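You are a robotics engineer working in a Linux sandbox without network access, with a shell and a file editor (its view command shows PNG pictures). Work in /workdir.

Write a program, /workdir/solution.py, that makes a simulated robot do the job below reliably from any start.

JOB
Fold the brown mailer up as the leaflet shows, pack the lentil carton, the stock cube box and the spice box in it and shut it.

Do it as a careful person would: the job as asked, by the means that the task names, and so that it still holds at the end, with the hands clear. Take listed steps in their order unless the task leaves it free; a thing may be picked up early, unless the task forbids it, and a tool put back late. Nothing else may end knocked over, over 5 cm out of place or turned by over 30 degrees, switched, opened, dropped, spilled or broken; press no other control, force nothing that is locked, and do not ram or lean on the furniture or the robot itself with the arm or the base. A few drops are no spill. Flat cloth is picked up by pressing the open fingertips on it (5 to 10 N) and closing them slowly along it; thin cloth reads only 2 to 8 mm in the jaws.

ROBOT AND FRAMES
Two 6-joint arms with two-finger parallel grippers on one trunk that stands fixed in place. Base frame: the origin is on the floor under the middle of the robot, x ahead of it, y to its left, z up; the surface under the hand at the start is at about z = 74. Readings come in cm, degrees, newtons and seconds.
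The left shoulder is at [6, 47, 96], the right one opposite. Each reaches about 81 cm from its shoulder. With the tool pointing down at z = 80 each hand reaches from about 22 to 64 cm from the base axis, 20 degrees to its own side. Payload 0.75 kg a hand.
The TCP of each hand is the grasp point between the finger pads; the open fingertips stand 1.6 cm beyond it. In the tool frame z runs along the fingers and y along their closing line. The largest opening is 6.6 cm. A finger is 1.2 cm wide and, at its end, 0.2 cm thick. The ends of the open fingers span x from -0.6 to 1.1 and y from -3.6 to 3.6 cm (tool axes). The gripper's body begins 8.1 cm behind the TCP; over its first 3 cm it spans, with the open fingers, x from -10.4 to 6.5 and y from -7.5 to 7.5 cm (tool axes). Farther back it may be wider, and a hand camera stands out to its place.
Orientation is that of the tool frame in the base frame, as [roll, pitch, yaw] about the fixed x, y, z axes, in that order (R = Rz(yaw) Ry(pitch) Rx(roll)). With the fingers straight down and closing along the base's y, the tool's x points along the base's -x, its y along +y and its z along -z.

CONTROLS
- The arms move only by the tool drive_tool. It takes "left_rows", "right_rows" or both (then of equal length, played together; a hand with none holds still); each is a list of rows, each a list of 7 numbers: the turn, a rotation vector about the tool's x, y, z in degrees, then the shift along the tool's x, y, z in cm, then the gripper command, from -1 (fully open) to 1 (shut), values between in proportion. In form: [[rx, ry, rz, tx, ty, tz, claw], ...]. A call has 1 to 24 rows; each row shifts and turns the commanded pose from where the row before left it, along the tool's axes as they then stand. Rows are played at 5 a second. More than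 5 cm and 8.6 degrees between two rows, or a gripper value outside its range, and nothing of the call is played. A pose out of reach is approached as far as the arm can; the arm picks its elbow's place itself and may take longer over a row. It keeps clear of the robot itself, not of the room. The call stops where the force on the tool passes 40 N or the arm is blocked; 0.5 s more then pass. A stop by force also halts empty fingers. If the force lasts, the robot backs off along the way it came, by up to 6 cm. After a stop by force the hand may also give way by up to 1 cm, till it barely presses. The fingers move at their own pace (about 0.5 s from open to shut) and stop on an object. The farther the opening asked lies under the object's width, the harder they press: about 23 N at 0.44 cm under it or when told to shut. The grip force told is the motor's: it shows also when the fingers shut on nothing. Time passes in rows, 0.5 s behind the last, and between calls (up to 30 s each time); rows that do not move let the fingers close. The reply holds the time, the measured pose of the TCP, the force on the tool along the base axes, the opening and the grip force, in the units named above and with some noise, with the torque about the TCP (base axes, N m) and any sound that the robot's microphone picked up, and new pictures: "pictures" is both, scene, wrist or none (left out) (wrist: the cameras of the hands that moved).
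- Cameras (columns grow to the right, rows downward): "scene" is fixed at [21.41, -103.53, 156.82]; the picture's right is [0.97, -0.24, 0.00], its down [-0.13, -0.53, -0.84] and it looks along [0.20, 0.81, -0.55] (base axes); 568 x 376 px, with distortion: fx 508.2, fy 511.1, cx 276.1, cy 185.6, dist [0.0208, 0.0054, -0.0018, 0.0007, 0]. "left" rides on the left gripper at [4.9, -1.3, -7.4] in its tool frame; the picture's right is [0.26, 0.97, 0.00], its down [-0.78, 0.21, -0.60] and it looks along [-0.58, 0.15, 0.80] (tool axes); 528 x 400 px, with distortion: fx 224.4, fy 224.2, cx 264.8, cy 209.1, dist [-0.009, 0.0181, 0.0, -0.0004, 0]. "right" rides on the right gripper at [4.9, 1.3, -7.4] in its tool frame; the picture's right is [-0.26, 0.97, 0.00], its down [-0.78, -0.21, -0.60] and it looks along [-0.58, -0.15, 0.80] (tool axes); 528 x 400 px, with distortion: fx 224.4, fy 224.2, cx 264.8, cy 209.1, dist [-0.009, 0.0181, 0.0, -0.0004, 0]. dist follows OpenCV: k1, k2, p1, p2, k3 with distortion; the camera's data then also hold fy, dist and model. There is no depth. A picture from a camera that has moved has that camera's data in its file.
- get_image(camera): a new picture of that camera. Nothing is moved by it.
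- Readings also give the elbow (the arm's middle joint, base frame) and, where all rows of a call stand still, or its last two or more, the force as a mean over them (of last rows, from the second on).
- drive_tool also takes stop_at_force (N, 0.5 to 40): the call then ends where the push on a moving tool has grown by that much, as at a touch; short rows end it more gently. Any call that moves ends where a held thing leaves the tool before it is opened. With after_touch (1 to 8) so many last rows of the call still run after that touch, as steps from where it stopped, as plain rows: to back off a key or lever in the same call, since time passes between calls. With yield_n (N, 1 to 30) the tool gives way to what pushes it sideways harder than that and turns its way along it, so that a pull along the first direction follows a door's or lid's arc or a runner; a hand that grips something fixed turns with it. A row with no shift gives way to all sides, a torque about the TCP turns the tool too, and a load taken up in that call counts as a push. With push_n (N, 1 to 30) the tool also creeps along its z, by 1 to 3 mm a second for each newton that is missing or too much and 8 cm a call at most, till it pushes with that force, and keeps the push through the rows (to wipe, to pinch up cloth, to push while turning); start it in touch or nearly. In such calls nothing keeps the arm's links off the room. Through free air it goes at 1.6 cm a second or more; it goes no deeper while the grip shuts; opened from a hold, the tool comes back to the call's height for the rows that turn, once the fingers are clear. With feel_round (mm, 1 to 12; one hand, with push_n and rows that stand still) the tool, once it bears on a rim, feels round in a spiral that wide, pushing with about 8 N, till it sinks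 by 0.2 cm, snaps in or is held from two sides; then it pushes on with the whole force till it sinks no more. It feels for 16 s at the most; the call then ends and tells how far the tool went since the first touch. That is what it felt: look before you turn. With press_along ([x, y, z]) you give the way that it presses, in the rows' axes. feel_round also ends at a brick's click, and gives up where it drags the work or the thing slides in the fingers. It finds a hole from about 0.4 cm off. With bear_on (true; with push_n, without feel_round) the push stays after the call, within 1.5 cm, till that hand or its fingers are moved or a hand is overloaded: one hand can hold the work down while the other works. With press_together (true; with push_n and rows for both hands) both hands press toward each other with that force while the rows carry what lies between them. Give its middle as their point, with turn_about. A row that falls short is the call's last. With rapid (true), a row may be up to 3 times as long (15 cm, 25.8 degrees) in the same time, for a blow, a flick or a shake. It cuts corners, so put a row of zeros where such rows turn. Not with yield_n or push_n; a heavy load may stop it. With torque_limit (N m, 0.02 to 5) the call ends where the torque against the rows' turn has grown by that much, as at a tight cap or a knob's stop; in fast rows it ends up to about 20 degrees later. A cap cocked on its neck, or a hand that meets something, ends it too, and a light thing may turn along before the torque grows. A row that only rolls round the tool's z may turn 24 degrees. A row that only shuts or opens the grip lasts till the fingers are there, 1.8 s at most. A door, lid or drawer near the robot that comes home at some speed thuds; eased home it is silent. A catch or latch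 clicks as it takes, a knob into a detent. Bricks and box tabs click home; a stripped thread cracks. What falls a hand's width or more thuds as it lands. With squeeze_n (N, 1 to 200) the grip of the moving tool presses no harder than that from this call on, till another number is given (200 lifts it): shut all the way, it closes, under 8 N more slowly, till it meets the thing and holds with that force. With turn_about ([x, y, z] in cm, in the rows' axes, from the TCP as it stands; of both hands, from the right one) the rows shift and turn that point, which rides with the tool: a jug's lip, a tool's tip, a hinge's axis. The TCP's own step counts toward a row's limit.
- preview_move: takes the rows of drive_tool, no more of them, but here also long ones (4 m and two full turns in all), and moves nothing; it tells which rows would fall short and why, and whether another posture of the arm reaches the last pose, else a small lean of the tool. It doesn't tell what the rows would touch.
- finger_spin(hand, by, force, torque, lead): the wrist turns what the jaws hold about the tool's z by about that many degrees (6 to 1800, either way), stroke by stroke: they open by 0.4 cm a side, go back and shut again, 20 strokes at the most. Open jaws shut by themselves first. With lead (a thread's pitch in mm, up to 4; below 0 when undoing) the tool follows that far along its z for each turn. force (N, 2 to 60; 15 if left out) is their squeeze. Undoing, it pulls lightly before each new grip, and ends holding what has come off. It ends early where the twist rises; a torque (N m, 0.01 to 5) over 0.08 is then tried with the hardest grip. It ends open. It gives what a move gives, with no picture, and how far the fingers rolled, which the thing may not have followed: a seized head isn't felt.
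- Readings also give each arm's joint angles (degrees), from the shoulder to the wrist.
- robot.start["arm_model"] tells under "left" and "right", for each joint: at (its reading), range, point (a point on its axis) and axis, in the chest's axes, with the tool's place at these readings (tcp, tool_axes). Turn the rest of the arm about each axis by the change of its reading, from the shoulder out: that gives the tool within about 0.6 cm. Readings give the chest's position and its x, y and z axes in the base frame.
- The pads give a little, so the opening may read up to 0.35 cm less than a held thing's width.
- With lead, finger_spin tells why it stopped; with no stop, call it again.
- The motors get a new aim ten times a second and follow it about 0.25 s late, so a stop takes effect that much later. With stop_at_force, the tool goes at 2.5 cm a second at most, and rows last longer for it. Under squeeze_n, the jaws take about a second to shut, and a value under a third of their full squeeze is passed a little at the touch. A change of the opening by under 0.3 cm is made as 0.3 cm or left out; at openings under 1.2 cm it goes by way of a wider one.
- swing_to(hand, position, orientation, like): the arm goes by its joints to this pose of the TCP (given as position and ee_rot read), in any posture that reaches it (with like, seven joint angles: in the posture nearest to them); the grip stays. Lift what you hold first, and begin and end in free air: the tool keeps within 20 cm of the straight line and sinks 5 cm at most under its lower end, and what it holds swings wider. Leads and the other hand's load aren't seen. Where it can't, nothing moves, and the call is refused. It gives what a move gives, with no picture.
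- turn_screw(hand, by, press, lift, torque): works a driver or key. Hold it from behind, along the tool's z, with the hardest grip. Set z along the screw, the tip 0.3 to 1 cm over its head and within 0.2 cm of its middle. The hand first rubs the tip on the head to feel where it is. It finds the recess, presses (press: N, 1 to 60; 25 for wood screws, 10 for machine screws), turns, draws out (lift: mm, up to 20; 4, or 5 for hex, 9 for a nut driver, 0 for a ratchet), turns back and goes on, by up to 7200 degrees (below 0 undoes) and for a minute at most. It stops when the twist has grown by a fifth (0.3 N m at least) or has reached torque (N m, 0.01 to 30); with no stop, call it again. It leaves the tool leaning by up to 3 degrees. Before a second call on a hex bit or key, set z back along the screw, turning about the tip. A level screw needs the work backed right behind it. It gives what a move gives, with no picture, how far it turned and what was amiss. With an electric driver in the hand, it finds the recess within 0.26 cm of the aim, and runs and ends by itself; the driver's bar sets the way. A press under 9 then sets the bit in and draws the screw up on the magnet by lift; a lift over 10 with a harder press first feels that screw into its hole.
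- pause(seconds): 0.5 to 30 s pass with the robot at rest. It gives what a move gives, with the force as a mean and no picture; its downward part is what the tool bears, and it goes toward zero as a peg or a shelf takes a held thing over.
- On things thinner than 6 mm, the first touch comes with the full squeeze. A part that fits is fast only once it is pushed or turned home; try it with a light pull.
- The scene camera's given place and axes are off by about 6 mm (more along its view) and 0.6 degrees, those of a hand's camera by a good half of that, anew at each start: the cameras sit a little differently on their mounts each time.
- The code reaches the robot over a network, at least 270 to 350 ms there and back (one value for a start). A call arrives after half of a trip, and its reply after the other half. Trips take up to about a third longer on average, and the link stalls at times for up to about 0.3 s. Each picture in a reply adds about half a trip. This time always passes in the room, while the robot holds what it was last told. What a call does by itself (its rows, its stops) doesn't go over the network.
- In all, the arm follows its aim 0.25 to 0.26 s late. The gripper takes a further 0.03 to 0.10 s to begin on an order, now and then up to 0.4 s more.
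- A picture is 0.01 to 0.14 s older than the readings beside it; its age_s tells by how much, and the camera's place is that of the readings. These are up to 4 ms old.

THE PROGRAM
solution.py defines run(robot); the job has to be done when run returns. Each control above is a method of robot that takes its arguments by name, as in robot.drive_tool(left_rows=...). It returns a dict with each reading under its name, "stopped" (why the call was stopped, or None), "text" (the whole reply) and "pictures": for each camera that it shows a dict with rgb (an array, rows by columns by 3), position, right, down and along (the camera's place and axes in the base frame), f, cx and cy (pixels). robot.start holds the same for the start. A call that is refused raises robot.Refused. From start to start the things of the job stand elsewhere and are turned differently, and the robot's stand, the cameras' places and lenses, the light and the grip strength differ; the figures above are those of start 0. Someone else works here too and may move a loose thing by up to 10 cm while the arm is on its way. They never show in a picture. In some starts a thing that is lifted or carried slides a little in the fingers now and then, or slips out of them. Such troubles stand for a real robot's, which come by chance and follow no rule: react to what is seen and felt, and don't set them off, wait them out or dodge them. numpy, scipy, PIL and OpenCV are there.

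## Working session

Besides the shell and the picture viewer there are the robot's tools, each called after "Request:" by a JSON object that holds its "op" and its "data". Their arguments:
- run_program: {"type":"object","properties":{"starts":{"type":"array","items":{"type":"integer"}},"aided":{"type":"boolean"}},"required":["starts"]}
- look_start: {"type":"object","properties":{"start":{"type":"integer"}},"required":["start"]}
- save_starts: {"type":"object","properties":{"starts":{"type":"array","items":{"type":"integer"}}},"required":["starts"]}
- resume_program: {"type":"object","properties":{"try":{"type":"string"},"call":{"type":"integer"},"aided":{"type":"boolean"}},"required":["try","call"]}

Start 0 reads:
time_s: 0.0
left_position: [33.03, 12.37, 103.23]
left_ee_rot: [179.2, -0.7, 179.8]
left_wrist_force: [0.3, 0.0, -0.9]
left_moment: [0.01, 0.0, 0.0]
left_width: 6.59
left_gripper_force: 0.1
left_joint angles: [52.0, 16.6, 0.0, 73.0, 0.1, 91.4, 51.7]
left_elbow: [14.82, 35.7, 123.01]
right_position: [33.71, -10.17, 98.28]
right_ee_rot: [-179.3, -0.6, -179.8]
right_wrist_force: [-0.8, 0.3, 1.0]
right_moment: [0.01, -0.01, 0.02]
right_width: 6.59
right_gripper_force: 0.1
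right_joint angles: [53.0, 21.7, 0.0, 74.8, 0.1, 84.4, 52.8]
right_elbow: [16.0, -33.69, 121.7]
chest position: [-0.0, 0.01, 96.0]
chest axes: [[1.0, -0.0002, 0.0], [0.0002, 1.0, 0.0], [0.0, 0.0, 1.0]]
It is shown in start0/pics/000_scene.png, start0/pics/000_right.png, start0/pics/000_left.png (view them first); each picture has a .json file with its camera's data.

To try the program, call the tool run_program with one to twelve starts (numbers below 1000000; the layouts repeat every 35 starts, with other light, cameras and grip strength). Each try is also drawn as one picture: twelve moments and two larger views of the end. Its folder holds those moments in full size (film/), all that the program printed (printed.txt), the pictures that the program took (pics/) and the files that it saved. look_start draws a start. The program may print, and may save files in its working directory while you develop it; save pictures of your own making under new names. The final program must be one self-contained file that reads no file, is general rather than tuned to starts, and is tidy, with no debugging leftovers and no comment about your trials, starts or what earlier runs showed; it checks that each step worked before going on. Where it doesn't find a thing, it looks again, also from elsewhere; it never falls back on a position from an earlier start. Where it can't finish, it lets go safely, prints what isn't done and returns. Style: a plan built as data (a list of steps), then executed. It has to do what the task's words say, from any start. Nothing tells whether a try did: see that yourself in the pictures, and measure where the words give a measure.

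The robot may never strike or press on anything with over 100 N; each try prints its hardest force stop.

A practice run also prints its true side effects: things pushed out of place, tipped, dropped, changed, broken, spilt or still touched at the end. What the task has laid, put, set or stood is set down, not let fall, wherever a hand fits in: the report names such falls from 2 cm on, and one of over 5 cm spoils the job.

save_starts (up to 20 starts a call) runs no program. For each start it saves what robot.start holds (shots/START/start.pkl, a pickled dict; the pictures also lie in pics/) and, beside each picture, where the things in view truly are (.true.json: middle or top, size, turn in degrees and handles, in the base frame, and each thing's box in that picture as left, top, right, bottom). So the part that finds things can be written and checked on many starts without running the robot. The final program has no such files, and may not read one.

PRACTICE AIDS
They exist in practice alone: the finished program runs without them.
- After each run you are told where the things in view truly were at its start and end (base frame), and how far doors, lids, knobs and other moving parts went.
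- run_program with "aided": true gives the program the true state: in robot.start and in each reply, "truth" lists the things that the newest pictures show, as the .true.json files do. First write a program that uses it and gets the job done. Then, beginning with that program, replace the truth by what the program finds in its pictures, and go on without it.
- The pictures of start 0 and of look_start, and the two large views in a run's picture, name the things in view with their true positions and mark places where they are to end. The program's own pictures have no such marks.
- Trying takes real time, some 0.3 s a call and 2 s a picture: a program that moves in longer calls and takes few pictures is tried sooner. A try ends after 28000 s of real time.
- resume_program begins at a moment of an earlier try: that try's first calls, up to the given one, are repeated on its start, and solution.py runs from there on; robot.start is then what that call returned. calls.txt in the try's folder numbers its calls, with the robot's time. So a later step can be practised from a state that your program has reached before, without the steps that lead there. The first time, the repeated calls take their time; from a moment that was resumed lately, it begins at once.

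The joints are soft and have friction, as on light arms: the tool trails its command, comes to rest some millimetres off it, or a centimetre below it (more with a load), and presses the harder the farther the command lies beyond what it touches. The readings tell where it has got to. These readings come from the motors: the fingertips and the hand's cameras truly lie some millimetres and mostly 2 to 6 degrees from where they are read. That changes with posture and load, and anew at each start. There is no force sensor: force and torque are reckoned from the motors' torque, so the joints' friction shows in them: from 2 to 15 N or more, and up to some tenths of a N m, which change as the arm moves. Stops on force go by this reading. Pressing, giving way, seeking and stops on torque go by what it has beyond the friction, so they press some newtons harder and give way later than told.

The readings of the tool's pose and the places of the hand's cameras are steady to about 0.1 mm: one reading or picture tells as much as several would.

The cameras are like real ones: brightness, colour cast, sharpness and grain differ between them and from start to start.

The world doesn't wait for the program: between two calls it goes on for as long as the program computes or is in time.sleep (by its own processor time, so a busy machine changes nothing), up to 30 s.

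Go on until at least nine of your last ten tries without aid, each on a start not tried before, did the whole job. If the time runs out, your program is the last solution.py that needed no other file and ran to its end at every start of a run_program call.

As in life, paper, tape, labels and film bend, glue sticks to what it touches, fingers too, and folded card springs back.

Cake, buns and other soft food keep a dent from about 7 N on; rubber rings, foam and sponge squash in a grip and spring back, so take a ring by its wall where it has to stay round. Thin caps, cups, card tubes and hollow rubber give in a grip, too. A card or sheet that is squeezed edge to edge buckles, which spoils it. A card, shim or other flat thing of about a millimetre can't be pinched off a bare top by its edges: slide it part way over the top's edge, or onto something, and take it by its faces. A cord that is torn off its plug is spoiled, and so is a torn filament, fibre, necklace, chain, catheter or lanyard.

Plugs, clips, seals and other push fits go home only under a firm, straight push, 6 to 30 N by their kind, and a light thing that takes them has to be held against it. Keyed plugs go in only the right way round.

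```bash
cd /workdir; ls -laR . | head -50; for f in start0/pics/*.json; do echo $f; cat $f; echo; done; nproc; free -g; python3 -V
```

```text
.:
total 16
drwxr-xr-x  4 agent agent 4096 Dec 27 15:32 .
drwxr-xr-x 22 root  root  4096 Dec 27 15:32 ..
drwxr-xr-x  2 agent agent 4096 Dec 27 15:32 pics
drwxr-xr-x  3 agent agent 4096 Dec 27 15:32 start0

./pics:
total 8
drwxr-xr-x 2 agent agent 4096 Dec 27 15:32 .
drwxr-xr-x 4 agent agent 4096 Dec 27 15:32 ..

./start0:
total 12
drwxr-xr-x 3 agent agent 4096 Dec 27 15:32 .
drwxr-xr-x 4 agent agent 4096 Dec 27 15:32 ..
drwxr-xr-x 2 agent agent 4096 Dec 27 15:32 pics

./start0/pics:
total 976
drwxr-xr-x 2 agent agent   4096 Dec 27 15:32 .
drwxr-xr-x 3 agent agent   4096 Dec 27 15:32 ..
-rw-r--r-- 1 agent agent    270 Jan  1  1970 000_left.json
-rw-r--r-- 1 agent agent 288708 Jan  1  1970 000_left.png
-rw-r--r-- 1 agent agent    272 Jan  1  1970 000_right.json
-rw-r--r-- 1 agent agent 315344 Jan  1  1970 000_right.png
-rw-r--r-- 1 agent agent    276 Jan  1  1970 000_scene.json
-rw-r--r-- 1 agent agent 369812 Jan  1  1970 000_scene.png
start0/pics/000_left.json
{"position": [28.3, 11.04, 110.64], "right": [-0.2513, 0.9678, 0.0164], "down": [0.7847, 0.1938, 0.5888], "along": [0.5666, 0.1608, -0.8082], "f": 224.4, "cx": 264.8, "cy": 209.1, "fy": 224.2, "dist": [-0.009, 0.0181, 0.0, -0.0004, 0], "model": "radial", "age_s": 0.069}
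start0/pics/000_right.json
{"position": [28.9, -8.79, 105.72], "right": [0.2533, 0.9673, -0.0149], "down": [0.7827, -0.1958, 0.5909], "along": [0.5686, -0.1613, -0.8066], "f": 224.4, "cx": 264.8, "cy": 209.1, "fy": 224.2, "dist": [-0.009, 0.0181, 0.0, -0.0004, 0], "model": "radial", "age_s": 0.076}
start0/pics/000_scene.json
{"position": [21.41, -103.53, 156.82], "right": [0.9696, -0.2449, 0.0], "down": [-0.1343, -0.5316, -0.8363], "along": [0.2048, 0.8108, -0.5483], "f": 508.2, "cx": 276.1, "cy": 185.6, "fy": 511.1, "dist": [0.0208, 0.0054, -0.0018, 0.0007, 0], "model": "radial", "age_s": 0.092}
2
               total        used        free      shared  buff/cache   available
Mem:               3           0           3           0           0           3
Swap:              0           0           0
Python 3.13.15
```

View /workdir/start0/pics/000_scene.png

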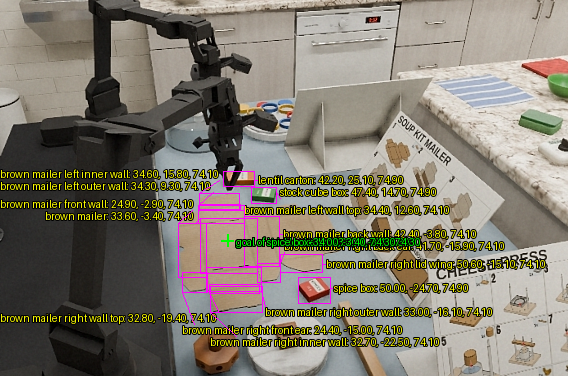

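View /workdir/start0/pics/000_right.png

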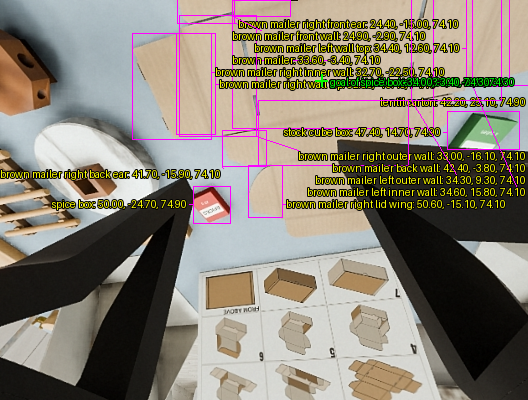

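View /workdir/start0/pics/000_left.png

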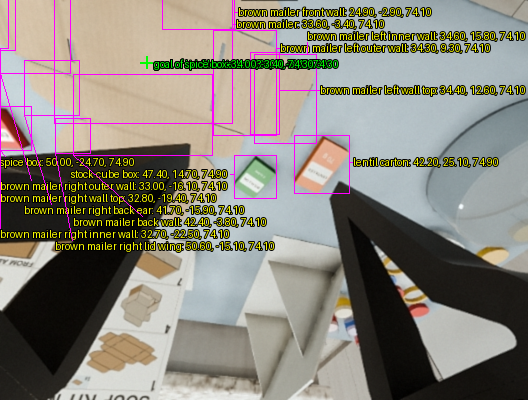

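Request:
{"op": "save_starts", "data": {"starts": [0,1,2,3,4,5,6,7,8,9,10,11,12,13,14,15,16,17,18,19]}}

```text
shots/0: start.pkl, pics/000_scene.true.json, pics/000_right.true.json, pics/000_left.true.json
shots/1: start.pkl, pics/000_scene.true.json, pics/000_right.true.json, pics/000_left.true.json
shots/2: start.pkl, pics/000_scene.true.json, pics/000_right.true.json, pics/000_left.true.json
shots/3: start.pkl, pics/000_scene.true.json, pics/000_right.true.json, pics/000_left.true.json
shots/4: start.pkl, pics/000_scene.true.json, pics/000_right.true.json, pics/000_left.true.json
shots/5: start.pkl, pics/000_scene.true.json, pics/000_right.true.json, pics/000_left.true.json
shots/6: start.pkl, pics/000_scene.true.json, pics/000_right.true.json, pics/000_left.true.json
shots/7: start.pkl, pics/000_scene.true.json, pics/000_right.true.json, pics/000_left.true.json
shots/8: start.pkl, pics/000_scene.true.json, pics/000_right.true.json, pics/000_left.true.json
shots/9: start.pkl, pics/000_scene.true.json, pics/000_right.true.json, pics/000_left.true.json
shots/10: start.pkl, pics/000_scene.true.json, pics/000_right.true.json, pics/000_left.true.json
shots/11: start.pkl, pics/000_scene.true.json, pics/000_right.true.json, pics/000_left.true.json
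shots/12: start.pkl, pics/000_scene.true.json, pics/000_right.true.json, pics/000_left.true.json
shots/13: start.pkl, pics/000_scene.true.json, pics/000_right.true.json, pics/000_left.true.json
shots/14: start.pkl, pics/000_scene.true.json, pics/000_right.true.json, pics/000_left.true.json
shots/15: start.pkl, pics/000_scene.true.json, pics/000_right.true.json, pics/000_left.true.json
shots/16: start.pkl, pics/000_scene.true.json, pics/000_right.true.json, pics/000_left.true.json
shots/17: start.pkl, pics/000_scene.true.json, pics/000_right.true.json, pics/000_left.true.json
shots/18: start.pkl, pics/000_scene.true.json, pics/000_right.true.json, pics/000_left.true.json
shots/19: start.pkl, pics/000_scene.true.json, pics/000_right.true.json, pics/000_left.true.json
```

Request:
{"op": "save_starts", "data": {"starts": [20,21,22,23,24,25,26,27,28,29,30,31,32,33,34]}}

```text
shots/20: start.pkl, pics/000_scene.true.json, pics/000_right.true.json, pics/000_left.true.json
shots/21: start.pkl, pics/000_scene.true.json, pics/000_right.true.json, pics/000_left.true.json
shots/22: start.pkl, pics/000_scene.true.json, pics/000_right.true.json, pics/000_left.true.json
shots/23: start.pkl, pics/000_scene.true.json, pics/000_right.true.json, pics/000_left.true.json
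shots/24: start.pkl, pics/000_scene.true.json, pics/000_right.true.json, pics/000_left.true.json
shots/25: start.pkl, pics/000_scene.true.json, pics/000_right.true.json, pics/000_left.true.json
shots/26: start.pkl, pics/000_scene.true.json, pics/000_right.true.json, pics/000_left.true.json
shots/27: start.pkl, pics/000_scene.true.json, pics/000_right.true.json, pics/000_left.true.json
shots/28: start.pkl, pics/000_scene.true.json, pics/000_right.true.json, pics/000_left.true.json
shots/29: start.pkl, pics/000_scene.true.json, pics/000_right.true.json, pics/000_left.true.json
shots/30: start.pkl, pics/000_scene.true.json, pics/000_right.true.json, pics/000_left.true.json
shots/31: start.pkl, pics/000_scene.true.json, pics/000_right.true.json, pics/000_left.true.json
shots/32: start.pkl, pics/000_scene.true.json, pics/000_right.true.json, pics/000_left.true.json
shots/33: start.pkl, pics/000_scene.true.json, pics/000_right.true.json, pics/000_left.true.json
shots/34: start.pkl, pics/000_scene.true.json, pics/000_right.true.json, pics/000_left.true.json
```

```bash
cd /workdir; ls -R shots/0; cat shots/0/pics/000_scene.true.json; python3 -c "
import pickle
s=pickle.load(open('shots/0/start.pkl','rb'))
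for k,v in s.items():
    if k!='pictures': print(k, v)
for k,v in s['pictures'].items(): print(k, {a:b for a,b in v.items() if a!='rgb'})
"; pip list 2>/dev/null
```

```text
shots/0:
pics
start.pkl

shots/0/pics:
000_left.json
000_left.png
000_left.true.json
000_right.json
000_right.png
000_right.true.json
000_scene.json
000_scene.png
000_scene.true.json
{"time_s": 0.0, "things": [{"name": "brown mailer", "centre": [33.6, -3.4, 74.1], "size": [19.6, 11.8, 0.3], "yaw": -93.0, "tilt": 0, "foot_top_z": [74.0, 74.3], "box": [200, 218, 257, 273]}, {"name": "lentil carton", "centre": [42.2, 25.1, 74.9], "size": [5.0, 9.0, 1.8], "yaw": -101.0, "tilt": 0, "foot_top_z": [74.0, 75.8], "box": [223, 171, 254, 186]}, {"name": "brown mailer inside", "top": [34.0, -3.4, 74.3], "size": [15.2, 9.1], "yaw": -93.0}, {"name": "stock cube box", "centre": [47.4, 14.7, 74.9], "size": [4.5, 6.5, 1.8], "yaw": -113.0, "tilt": 0, "foot_top_z": [74.0, 75.8], "box": [251, 187, 276, 203]}, {"name": "spice box", "centre": [50.0, -24.7, 74.9], "size": [4.5, 5.5, 1.8], "yaw": -76.0, "tilt": 0, "foot_top_z": [74.0, 75.8], "box": [298, 277, 330, 303]}, {"name": "brown mailer right outer wall", "centre": [33.0, -16.1, 74.1], "moves": "turns", "axis": [-1.0, 0.05, 0.0], "pivot": [33.1, -13.2, 74.1], "now": -0.0, "shut_open": [90.0, 0.0], "box": [206, 267, 261, 291]}, {"name": "brown mailer right wall top", "centre": [32.8, -19.4, 74.1], "moves": "turns", "axis": [-1.0, 0.05, 0.0], "pivot": [32.8, -19.0, 74.1], "now": 0.0, "shut_open": [90.0, 0.0], "box": [209, 284, 259, 293]}, {"name": "brown mailer right back ear", "centre": [41.7, -15.9, 74.1], "handles": [[41.2, -18.0, 74.1]], "moves": "turns", "axis": [-1.0, 0.05, 0.0], "pivot": [42.0, -13.3, 74.1], "now": 0.0, "shut_open": [90.0, 0.0], "box": [257, 263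, 280, 282]}, {"name": "brown mailer back wall", "centre": [42.4, -3.8, 74.1], "moves": "turns", "axis": [-0.05, -1.0, 0.0], "pivot": [39.5, -3.7, 74.1], "now": -0.0, "shut_open": [90.0, 0.0], "box": [244, 216, 279, 266]}, {"name": "brown mailer right front ear", "centre": [24.4, -15.0, 74.1], "handles": [[24.6, -17.1, 74.1]], "moves": "turns", "axis": [-1.0, 0.05, 0.0], "pivot": [24.3, -12.4, 74.1], "now": -0.0, "shut_open": [90.0, 0.0], "box": [182, 272, 207, 292]}, {"name": "brown mailer front wall", "centre": [24.9, -2.9, 74.1], "moves": "turns", "axis": [0.05, 1.0, 0.0], "pivot": [27.7, -3.1, 74.1], "now": 0.0, "shut_open": [90.0, 0.0], "box": [178, 223, 206, 277]}, {"name": "brown mailer right inner wall", "centre": [32.7, -22.5, 74.1], "handles": [[32.5, -24.6, 74.1]], "moves": "turns", "axis": [-1.0, 0.05, 0.0], "pivot": [32.8, -19.7, 74.1], "now": 0.0, "shut_open": [90.0, 0.0], "box": [210, 286, 262, 312]}, {"name": "brown mailer left wall top", "centre": [34.4, 12.6, 74.1], "moves": "turns", "axis": [1.0, -0.05, 0.0], "pivot": [34.4, 12.2, 74.1], "now": 0.0, "shut_open": [90.0, 0.0], "box": [199, 204, 240, 210]}, {"name": "brown mailer left outer wall", "centre": [34.3, 9.3, 74.1], "moves": "turns", "axis": [1.0, -0.05, 0.0], "pivot": [34.1, 6.4, 74.1], "now": -0.0, "shut_open": [90.0, 0.0], "box": [198, 205, 244, 223]}, {"name": "brown mailer left inner wall", "centre": [34.6, 15.8, 74.1], "handles": [[34.7, 17.8, 74.1]], "moves": "turns", "axis": [1.0, -0.05, 0.0], "pivot": [34.5, 12.9, 74.1], "now": 0.0, "shut_open": [90.0, 0.0], "box": [199, 193, 239, 209]}, {"name": "brown mailer right lid wing", "centre": [50.6, -15.1, 74.1], "handles": [[51.8, -17.1, 74.1]], "moves": "turns", "axis": [-1.0, 0.05, 0.0], "pivot": [50.4, -13.0, 74.1], "now": 0.0, "shut_open":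 [90.0, 0.0], "box": [280, 254, 322, 272]}]}stopped None
text time_s: 0.0
left_position: [33.03, 12.37, 103.23]
left_ee_rot: [179.2, -0.7, 179.8]
left_wrist_force: [0.3, 0.0, -0.9]
left_moment: [0.01, 0.0, 0.0]
left_width: 6.59
left_gripper_force: 0.1
left_joint angles: [52.0, 16.6, 0.0, 73.0, 0.1, 91.4, 51.7]
left_elbow: [14.82, 35.7, 123.01]
right_position: [33.71, -10.17, 98.28]
right_ee_rot: [-179.3, -0.6, -179.8]
right_wrist_force: [-0.8, 0.3, 1.0]
right_moment: [0.01, -0.01, 0.02]
right_width: 6.59
right_gripper_force: 0.1
right_joint angles: [53.0, 21.7, 0.0, 74.8, 0.1, 84.4, 52.8]
right_elbow: [16.0, -33.69, 121.7]
chest position: [-0.0, 0.01, 96.0]
chest axes: [[1.0, -0.0002, 0.0], [0.0002, 1.0, 0.0], [0.0, 0.0, 1.0]]
time_s 0.0
left_position [33.03, 12.37, 103.23]
left_ee_rot [179.2, -0.7, 179.8]
left_wrist_force [0.3, 0.0, -0.9]
left_moment [0.01, 0.0, 0.0]
left_width 6.59
left_gripper_force 0.1
left_joint angles [52.0, 16.6, 0.0, 73.0, 0.1, 91.4, 51.7]
left_elbow [14.82, 35.7, 123.01]
right_position [33.71, -10.17, 98.28]
right_ee_rot [-179.3, -0.6, -179.8]
right_wrist_force [-0.8, 0.3, 1.0]
right_moment [0.01, -0.01, 0.02]
right_width 6.59
right_gripper_force 0.1
right_joint angles [53.0, 21.7, 0.0, 74.8, 0.1, 84.4, 52.8]
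right_elbow [16.0, -33.69, 121.7]
chest position [-0.0, 0.01, 96.0]
chest axes [[1.0, -0.0002, 0.0], [0.0002, 1.0, 0.0], [0.0, 0.0, 1.0]]
arm_model {'left': {'at': [51.96, 16.63, 0.0, 73.04, 0.15, 91.4, 51.69], 'range': [[-175.0, 175.0], [-104.0, 70.0], [0.0, 0.0], [2.0, 178.0], [-175.0, 175.0], [-105.0, 126.0], [-175.0, 175.0]], 'point': [[6.0, 47.0, -4.8], [6.0, 47.0, 0.0], [6.0, 47.0, 0.0], [14.81, 35.74, 27.04], [27.13, 19.99, 27.16], [33.29, 12.12, 27.21], [33.15, 12.26, 16.74]], 'axis': [[0.0, 0.0, -1.0], [0.7876, 0.6162, 0.0], [0.0, 0.0, 0.0], [0.7876, 0.6162, 0.0], [-0.6162, 0.7876, -0.0057], [0.7876, 0.6162, -0.0026], [0.0136, -0.0132, 0.9998]], 'slides': [False, False, False, False, False, False, False], 'tcp': [33.03, 12.38, 7.24], 'tool_axes': [[-0.9999, 0.0038, 0.0129], [0.004, 0.9999, 0.0131], [-0.0128, 0.0132, -0.9998]]}, 'right': {'at': [53.04, 21.71, 0.0, 74.82, 0.06, 84.45, 52.77], 'range': [[-175.0, 175.0], [-104.0, 70.0], [0.0, 0.0], [2.0, 178.0], [-175.0, 175.0], [-105.0, 126.0], [-175.0, 175.0]], 'point': [[6.0, -47.0, -4.81], [6.0, -47.0, 0.0], [6.0, -47.0, 0.0], [16.0, -33.71, 25.67], [27.95, -17.84, 23.4], [33.92, -9.9, 22.26], [33.8, -10.03, 11.79]], 'axis': [[0.0, 0.0, 1.0], [-0.799, 0.6013, 0.0], [0.0, 0.0, 0.0], [-0.799, 0.6013, 0.0], [0.5974, 0.7939, -0.1136], [-0.799, 0.6014, 0.0011], [-0.0111, -0.0129, -0.9999]], 'slides': [False, False, False, False, False, False, False], 'tcp': [33.71, -10.15, 2.29], 'tool_axes': [[-0.9999, -0.0037, 0.0103], [-0.0038, 0.9999, -0.0128], [-0.0103, -0.0129, -0.9999]]}}
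scene {'position': array([  21.41, -103.53,  156.82]), 'right': array([ 0.9696, -0.2449,  0.    ]), 'down': array([-0.1343, -0.5316, -0.8363]), 'along': array([ 0.2048,  0.8108, -0.5483]), 'f': 508.2, 'cx': 276.1, 'cy': 185.6, 'fy': 511.1, 'dist': array([ 0.0208,  0.0054, -0.0018,  0.0007,  0.    ]), 'model': 'radial', 'age_s': 0.092}
right {'position': array([ 28.9 ,  -8.79, 105.72]), 'right': array([ 0.2533,  0.9673, -0.0149]), 'down': array([ 0.7827, -0.1958,  0.5909]), 'along': array([ 0.5686, -0.1613, -0.8066]), 'f': 224.4, 'cx': 264.8, 'cy': 209.1, 'fy': 224.2, 'dist': array([-0.009 ,  0.0181,  0.    , -0.0004,  0.    ]), 'model': 'radial', 'age_s': 0.076}
left {'position': array([ 28.3 ,  11.04, 110.64]), 'right': array([-0.2513,  0.9678,  0.0164]), 'down': array([0.7847, 0.1938, 0.5888]), 'along': array([ 0.5666,  0.1608, -0.8082]), 'f': 224.4, 'cx': 264.8, 'cy': 209.1, 'fy': 224.2, 'dist': array([-0.009 ,  0.0181,  0.    , -0.0004,  0.    ]), 'model': 'radial', 'age_s': 0.069}
```

```bash
cd /workdir; mkdir -p v; cat > mont.py <<'E'
import sys, cv2, numpy as np
def mont(files, out, cols=2, scale=1.0, labels=None):
    ims=[cv2.imread(f) if isinstance(f,str) else f for f in files]
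    ims=[cv2.resize(i,None,fx=scale,fy=scale,interpolation=cv2.INTER_CUBIC if scale>1 else cv2.INTER_AREA) for i in ims]
    h=max(i.shape[0] for i in ims); w=max(i.shape[1] for i in ims)
    rows=(len(ims)+cols-1)//cols
    M=np.zeros((rows*h,cols*w,3),np.uint8)
    for k,i in enumerate(ims):
        r,c=divmod(k,cols); M[r*h:r*h+i.shape[0],c*w:c*w+i.shape[1]]=i
        lab=labels[k] if labels else (files[k].split('/')[-1] if isinstance(files[k],str) else '')
        cv2.putText(M,str(lab),(c*w+3,r*h+14),0,0.45,(0,0,0),3); cv2.putText(M,str(lab),(c*w+3,r*h+14),0,0.45,(0,255,255),1)
    cv2.imwrite(out,M)
if __name__=='__main__':
    mont(sys.argv[4:],sys.argv[1],int(sys.argv[2]),float(sys.argv[3]))
E
python3 mont.py v/a.png 1 2.5 shots/0/pics/000_scene.png
python3 mont.py v/b.png 1 2.5 shots/0/pics/000_right.png
python3 -c "
from mont import mont
mont([f'shots/{i}/pics/000_scene.png' for i in range(1,13)],'v/c.png',3,1.0,labels=list(range(1,13)))"
python3 -c "import scipy,cv2,numpy;print(scipy.__version__,cv2.__version__,numpy.__version__)"; python3 -c "import mujoco"; python3 -c "import matplotlib"; which gcc g++
```

```text
1.16.1 4.12.0 2.3.5Traceback (most recent call last):
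  File "<string>", line 1, in <module>
    import matplotlib
ModuleNotFoundError: No module named 'matplotlib'
which: no gcc in (/usr/local/sbin:/usr/local/bin:/usr/sbin:/usr/bin:/sbin:/bin)
which: no g++ in (/usr/local/sbin:/usr/local/bin:/usr/sbin:/usr/bin:/sbin:/bin)
```

View /workdir/v/a.png

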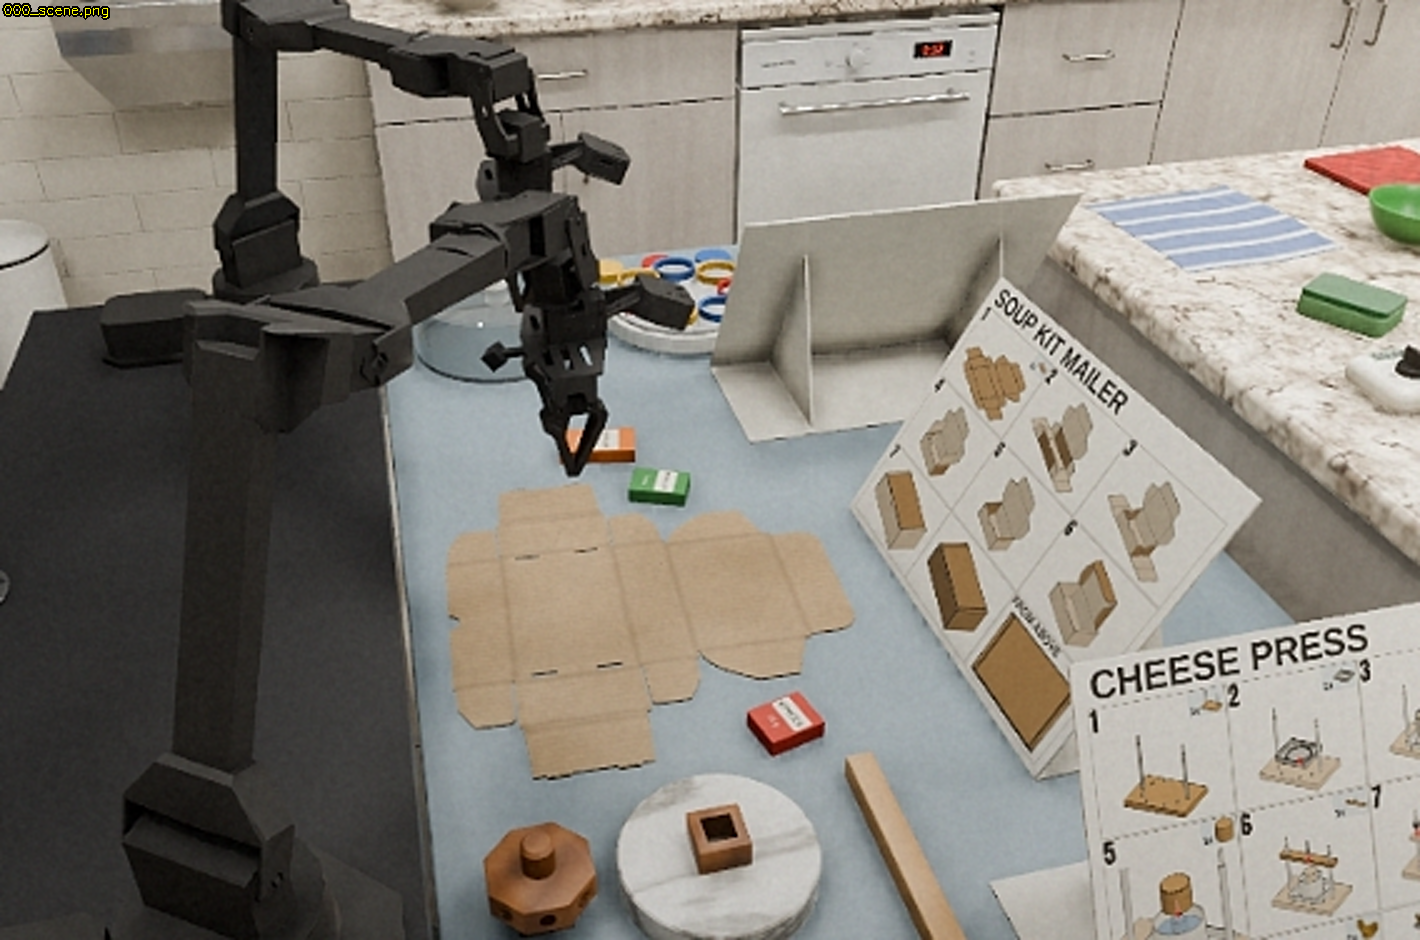

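View /workdir/v/b.png

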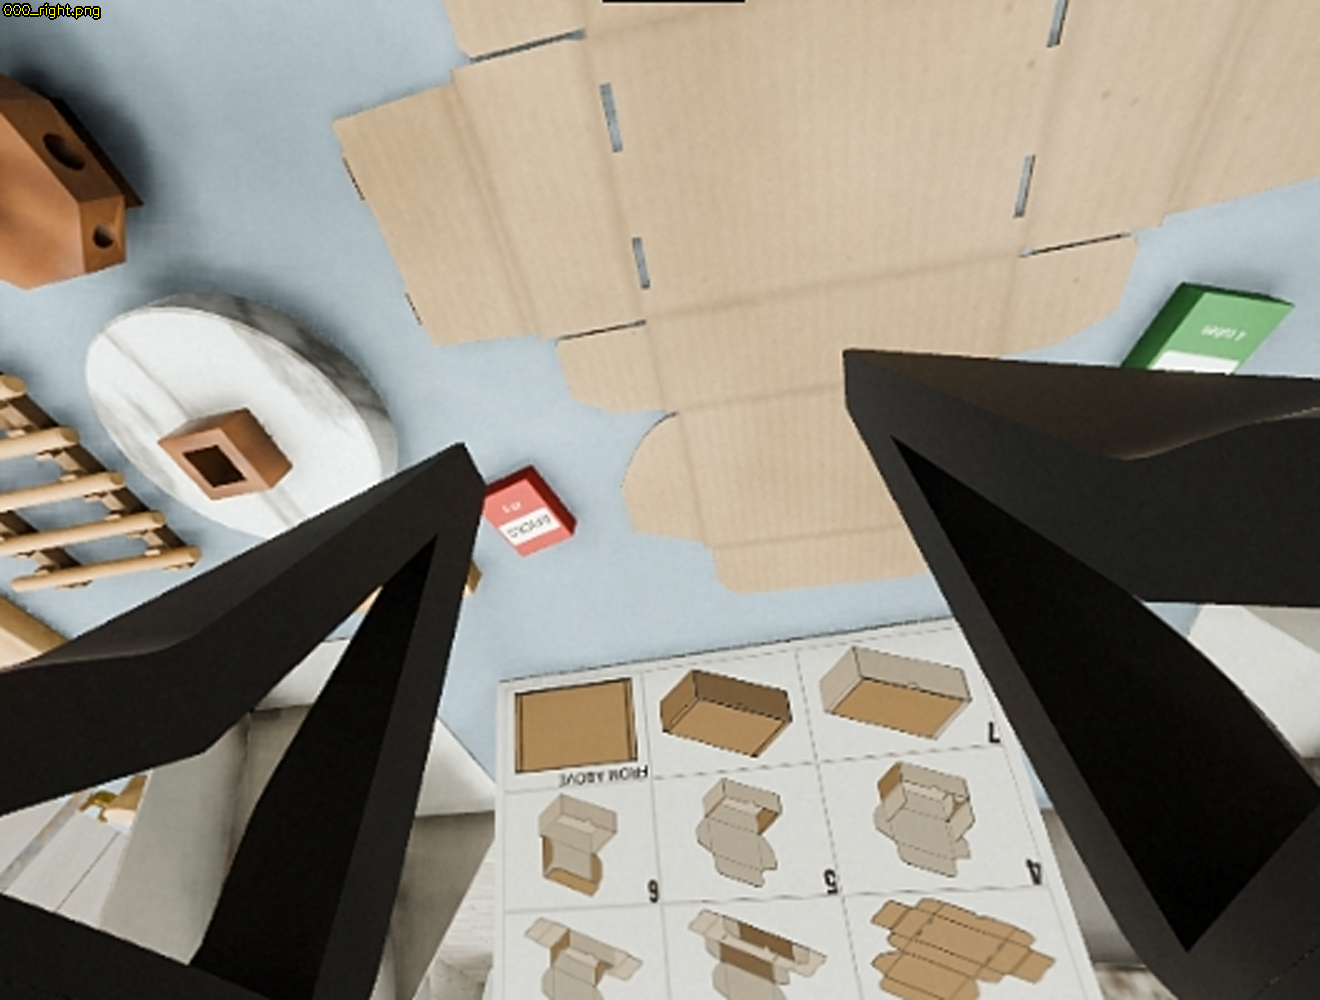

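View /workdir/v/c.png

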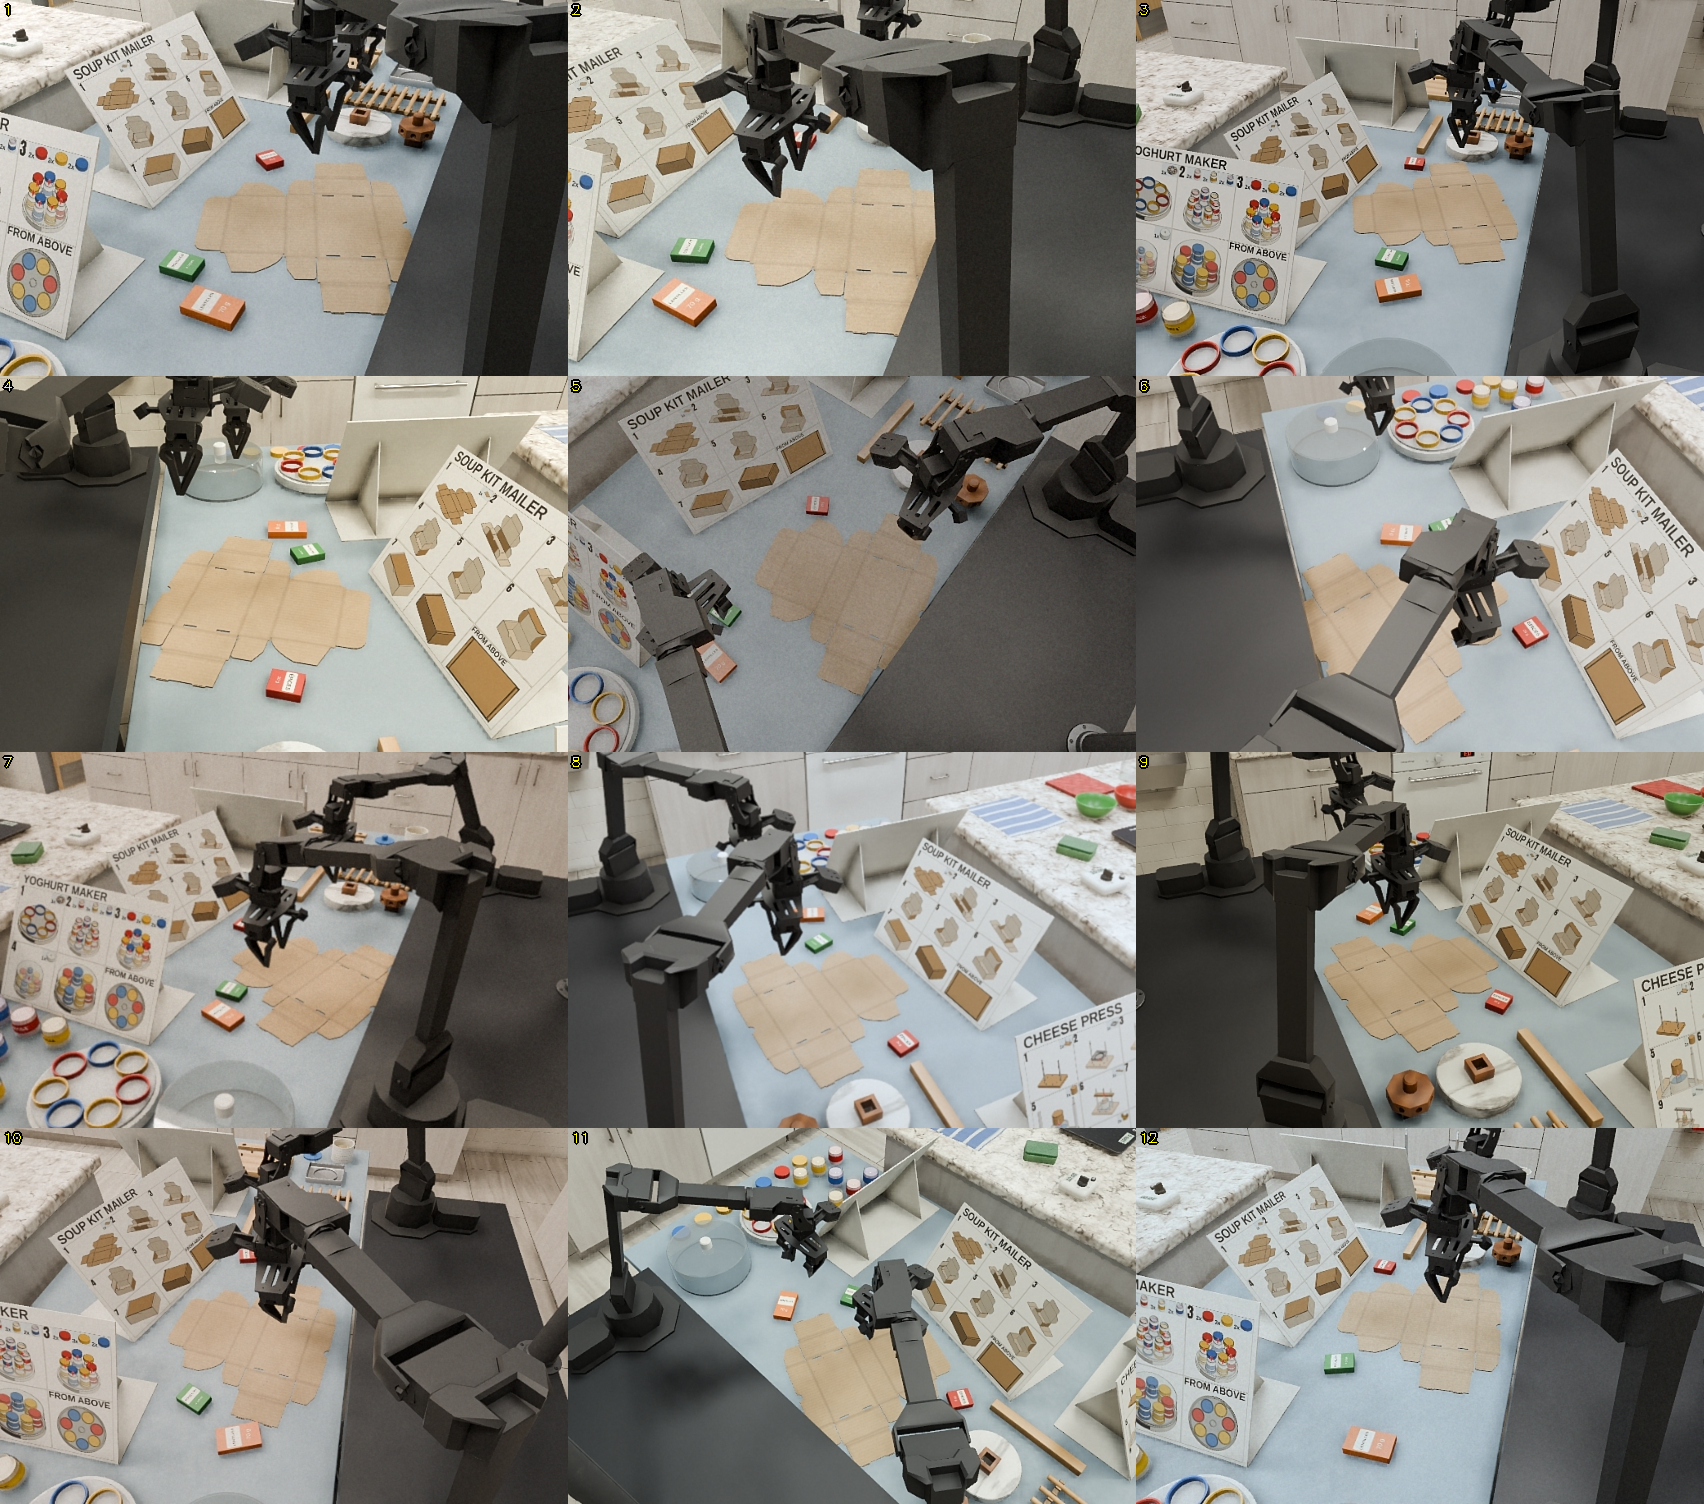

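```bash
cd /workdir; python3 - <<'E'
import json,pickle,glob,numpy as np
acc={}
for i in range(35):
    T={}
    for c in ['scene','left','right']:
        for t in json.load(open(f'shots/{i}/pics/000_{c}.true.json'))['things']:
            T[t['name']]=t
    m=T['brown mailer']; a=np.radians(m['yaw']+90); R=np.array([[np.cos(a),-np.sin(a),0],[np.sin(a),np.cos(a),0],[0,0,1]]); c=np.array(m['centre'])
    for n,t in T.items():
        if n.startswith('brown mailer '):
            d=acc.setdefault(n,{})
            for k in ['centre','pivot','top']:
                if k in t: d.setdefault(k,[]).append(R.T@(np.array(t[k])-c))
            if 'handles' in t: d.setdefault('h',[]).append(R.T@(np.array(t['handles'][0])-c))
            if 'axis' in t: d.setdefault('axis',[]).append(R.T@np.array(t['axis']))
            if 'shut_open' in t: d.setdefault('so',[]).append(t['shut_open'])
            if 'now' in t: d.setdefault('now',[]).append([t['now']])
for n,d in sorted(acc.items()):
    print(n,{k:np.round(np.mean(v,0),2).tolist() for k,v in d.items()})
E
```

```text
brown mailer back wall {'centre': [8.82, -0.0, 0.0], 'pivot': [5.89, -0.01, 0.0], 'axis': [-0.0, -1.0, 0.0], 'so': [90.0, 0.0], 'now': [0.0]}
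brown mailer front wall {'centre': [-8.77, 0.02, 0.0], 'pivot': [-5.9, -0.0, 0.0], 'axis': [0.0, 1.0, 0.0], 'so': [90.0, 0.0], 'now': [0.0]}
brown mailer inside {'top': [0.4, -0.0, 0.2]}
brown mailer left back ear {'centre': [8.69, 12.09, 0.0], 'pivot': [8.89, 9.47, 0.0], 'h': [8.31, 14.18, 0.0], 'axis': [1.0, -0.0, 0.0], 'so': [90.0, 0.0], 'now': [0.0]}
brown mailer left front ear {'centre': [-8.66, 12.12, 0.0], 'pivot': [-8.86, 9.51, 0.0], 'h': [-8.25, 14.2, 0.0], 'axis': [1.0, -0.0, 0.0], 'so': [90.0, 0.0], 'now': [0.0]}
brown mailer left inner wall {'centre': [0.02, 19.17, 0.0], 'pivot': [0.01, 16.31, 0.0], 'h': [0.02, 21.25, 0.0], 'axis': [1.0, -0.0, 0.0], 'so': [90.0, 0.0], 'now': [0.0]}
brown mailer left lid wing {'centre': [17.59, 10.8, 0.0], 'pivot': [17.29, 8.66, 0.0], 'h': [18.84, 12.77, 0.0], 'axis': [1.0, -0.0, 0.0], 'so': [90.0, 0.0], 'now': [0.0]}
brown mailer left outer wall {'centre': [0.02, 12.75, 0.0], 'pivot': [-0.0, 9.83, 0.0], 'axis': [1.0, -0.0, 0.0], 'so': [90.0, 0.0], 'now': [0.0]}
brown mailer left wall top {'centre': [0.01, 15.98, 0.0], 'pivot': [0.02, 15.63, 0.0], 'axis': [1.0, -0.0, 0.0], 'so': [90.0, 0.0], 'now': [0.0]}
brown mailer lid {'centre': [17.44, -0.03, 0.0], 'pivot': [11.7, -0.03, 0.0], 'axis': [-0.0, -1.0, 0.0], 'so': [90.0, 0.0], 'now': [0.0]}
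brown mailer right back ear {'centre': [8.66, -12.11, 0.0], 'pivot': [8.86, -9.5, 0.0], 'h': [8.27, -14.2, 0.0], 'axis': [-1.0, -0.0, 0.0], 'so': [90.0, 0.0], 'now': [0.0]}
brown mailer right front ear {'centre': [-8.68, -12.09, 0.0], 'pivot': [-8.89, -9.48, 0.0], 'h': [-8.28, -14.18, 0.0], 'axis': [-1.0, 0.0, 0.0], 'so': [90.0, 0.0], 'now': [0.0]}
brown mailer right inner wall {'centre': [0.0, -19.17, 0.0], 'pivot': [0.01, -16.32, 0.0], 'h': [-0.0, -21.24, 0.0], 'axis': [-1.0, -0.0, 0.0], 'so': [90.0, 0.0], 'now': [0.0]}
brown mailer right lid wing {'centre': [17.54, -10.86, 0.0], 'pivot': [17.25, -8.75, 0.0], 'h': [18.79, -12.83, 0.0], 'axis': [-1.0, 0.0, 0.0], 'so': [90.0, 0.0], 'now': [0.0]}
brown mailer right outer wall {'centre': [-0.01, -12.74, 0.0], 'pivot': [-0.01, -9.82, 0.0], 'axis': [-1.0, 0.0, 0.0], 'so': [90.0, 0.0], 'now': [0.0]}
brown mailer right wall top {'centre': [-0.01, -15.98, 0.0], 'pivot': [0.0, -15.64, 0.0], 'axis': [-1.0, 0.0, 0.0], 'so': [90.0, 0.0], 'now': [0.0]}
brown mailer tuck flap {'centre': [25.73, -0.18, 0.0], 'pivot': [23.18, -0.16, 0.0], 'h': [27.5, -0.18, 0.0], 'axis': [-0.01, -1.0, 0.0], 'so': [90.0, 0.0], 'now': [0.0]}
```

Request:
{"op": "look_start", "data": {"start": 4}}

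```text
time_s: 0.0
left_position: [37.62, 23.86, 97.74]
left_ee_rot: [179.5, -0.7, 179.9]
left_wrist_force: [0.1, -0.4, 0.5]
left_moment: [0.02, 0.01, -0.01]
left_width: 6.6
left_gripper_force: 0.1
left_joint angles: [36.2, 8.6, 0.0, 95.0, 0.0, 77.4, 36.0]
left_elbow: [14.38, 40.91, 124.81]
right_position: [28.26, -5.54, 105.66]
right_ee_rot: [-179.2, -0.5, -179.7]
right_wrist_force: [0.9, 1.2, 1.0]
right_moment: [-0.04, 0.03, -0.01]
right_width: 6.6
right_gripper_force: 0.1
right_joint angles: [61.8, 24.3, 0.0, 56.5, 0.1, 100.1, 61.4]
right_elbow: [14.39, -31.3, 120.9]
chest position: [-0.01, -0.01, 95.98]
chest axes: [[1.0, 0.0, 0.0], [0.0, 1.0, 0.0], [0.0, 0.0, 1.0]]
pictures: runs/003_start4/pics/000_scene.png, runs/003_start4/pics/000_right.png, runs/003_start4/pics/000_left.png
```

View /workdir/runs/003_start4/pics/000_scene.png

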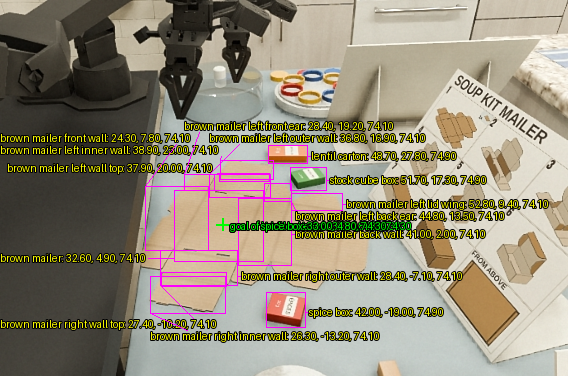

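```bash
cd /workdir; cat > solution.py <<'E'
import numpy as np, cv2
from scipy.spatial.transform import Rotation as Rot
def RPY(r): return Rot.from_euler('xyz',r,degrees=True).as_matrix()
def Rz(a): return Rot.from_euler('z',a,degrees=True).as_matrix()
def Ry(a): return Rot.from_euler('y',a,degrees=True).as_matrix()
def Rx(a): return Rot.from_euler('x',a,degrees=True).as_matrix()
DOWN=np.diag([-1.,1,-1])
class B:
    def __init__(s,robot):
        s.r=robot; s.last=robot.start
        s.cmd={h:s.pose(h) for h in('left','right')}; s.g={'left':-1,'right':-1}
    def pose(s,h): return np.array(s.last[h+'_position']),RPY(s.last[h+'_ee_rot'])
    def go(s,pictures='none',v=4.,w=7.,**T):
        n=1
        for h,(p,R,g) in T.items():
            p0,R0=s.cmd[h]
            n=max(n,int(np.ceil(np.linalg.norm(np.array(p)-p0)/v)),int(np.ceil(np.degrees(Rot.from_matrix(R0.T@R).magnitude())/w)))
        rows={}
        for h,(p,R,g) in T.items():
            p0,R0=s.cmd[h]; rv=Rot.from_matrix(R0.T@R).as_rotvec()/n; dp=(np.array(p)-p0)/n
            Rk=R0; rr=[]
            for k in range(n):
                rr.append([*np.degrees(rv),*(Rk.T@dp),g]); Rk=Rk@Rot.from_rotvec(rv).as_matrix()
            rows[h+'_rows']=[[float(x) for x in r] for r in rr]; s.cmd[h]=(np.array(p,float),R)
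        for i in range(0,n,24):
            s.last=s.r.drive_tool(pictures=pictures if i+24>=n else 'none',**{k:v[i:i+24] for k,v in rows.items()})
        for h in T:
            p,R=s.pose(h); print(h,'cmd',s.cmd[h][0].round(2),'err',(p-s.cmd[h][0]).round(2),np.degrees(Rot.from_matrix(R@s.cmd[h][1].T).as_rotvec()).round(1),'F',s.last[h+'_wrist_force'],s.last['stopped'],s.last['time_s'])
def run(robot):
    b=B(robot)
    print(robot.start.keys(), dir(robot))
    b.go(left=([30,25,103],DOWN,-1),right=([52,-4,100],Ry(-25)@DOWN,-1),pictures='wrist')
    print(b.last['text']); print(b.last.keys()); print(b.last.get('truth'))
    b.go(right=([60,-6,97],Ry(-25)@DOWN,-1),pictures='wrist')
    b.go(right=([60,4,97],Ry(-25)@DOWN,-1),pictures='wrist')
    b.go(right=([50,-4,98],Ry(35)@DOWN,-1),pictures='wrist')
    b.go(right=([38,-4,98],Ry(35)@DOWN,-1),pictures='wrist')
    b.go(right=([38,-14,90],Ry(35)@DOWN,-1),pictures='wrist')
    b.go(right=([25,-14,92],DOWN,-1),left=([38,0,92],Rz(-90)@Ry(-45)@DOWN,-1),pictures='both')
    b.go(right=([30,-14,92],Rz(90)@Ry(-45)@DOWN,1),left=([30,0,92],Rz(-90)@Ry(-45)@DOWN,-1),pictures='both')
E
```

```text
(no output)
```

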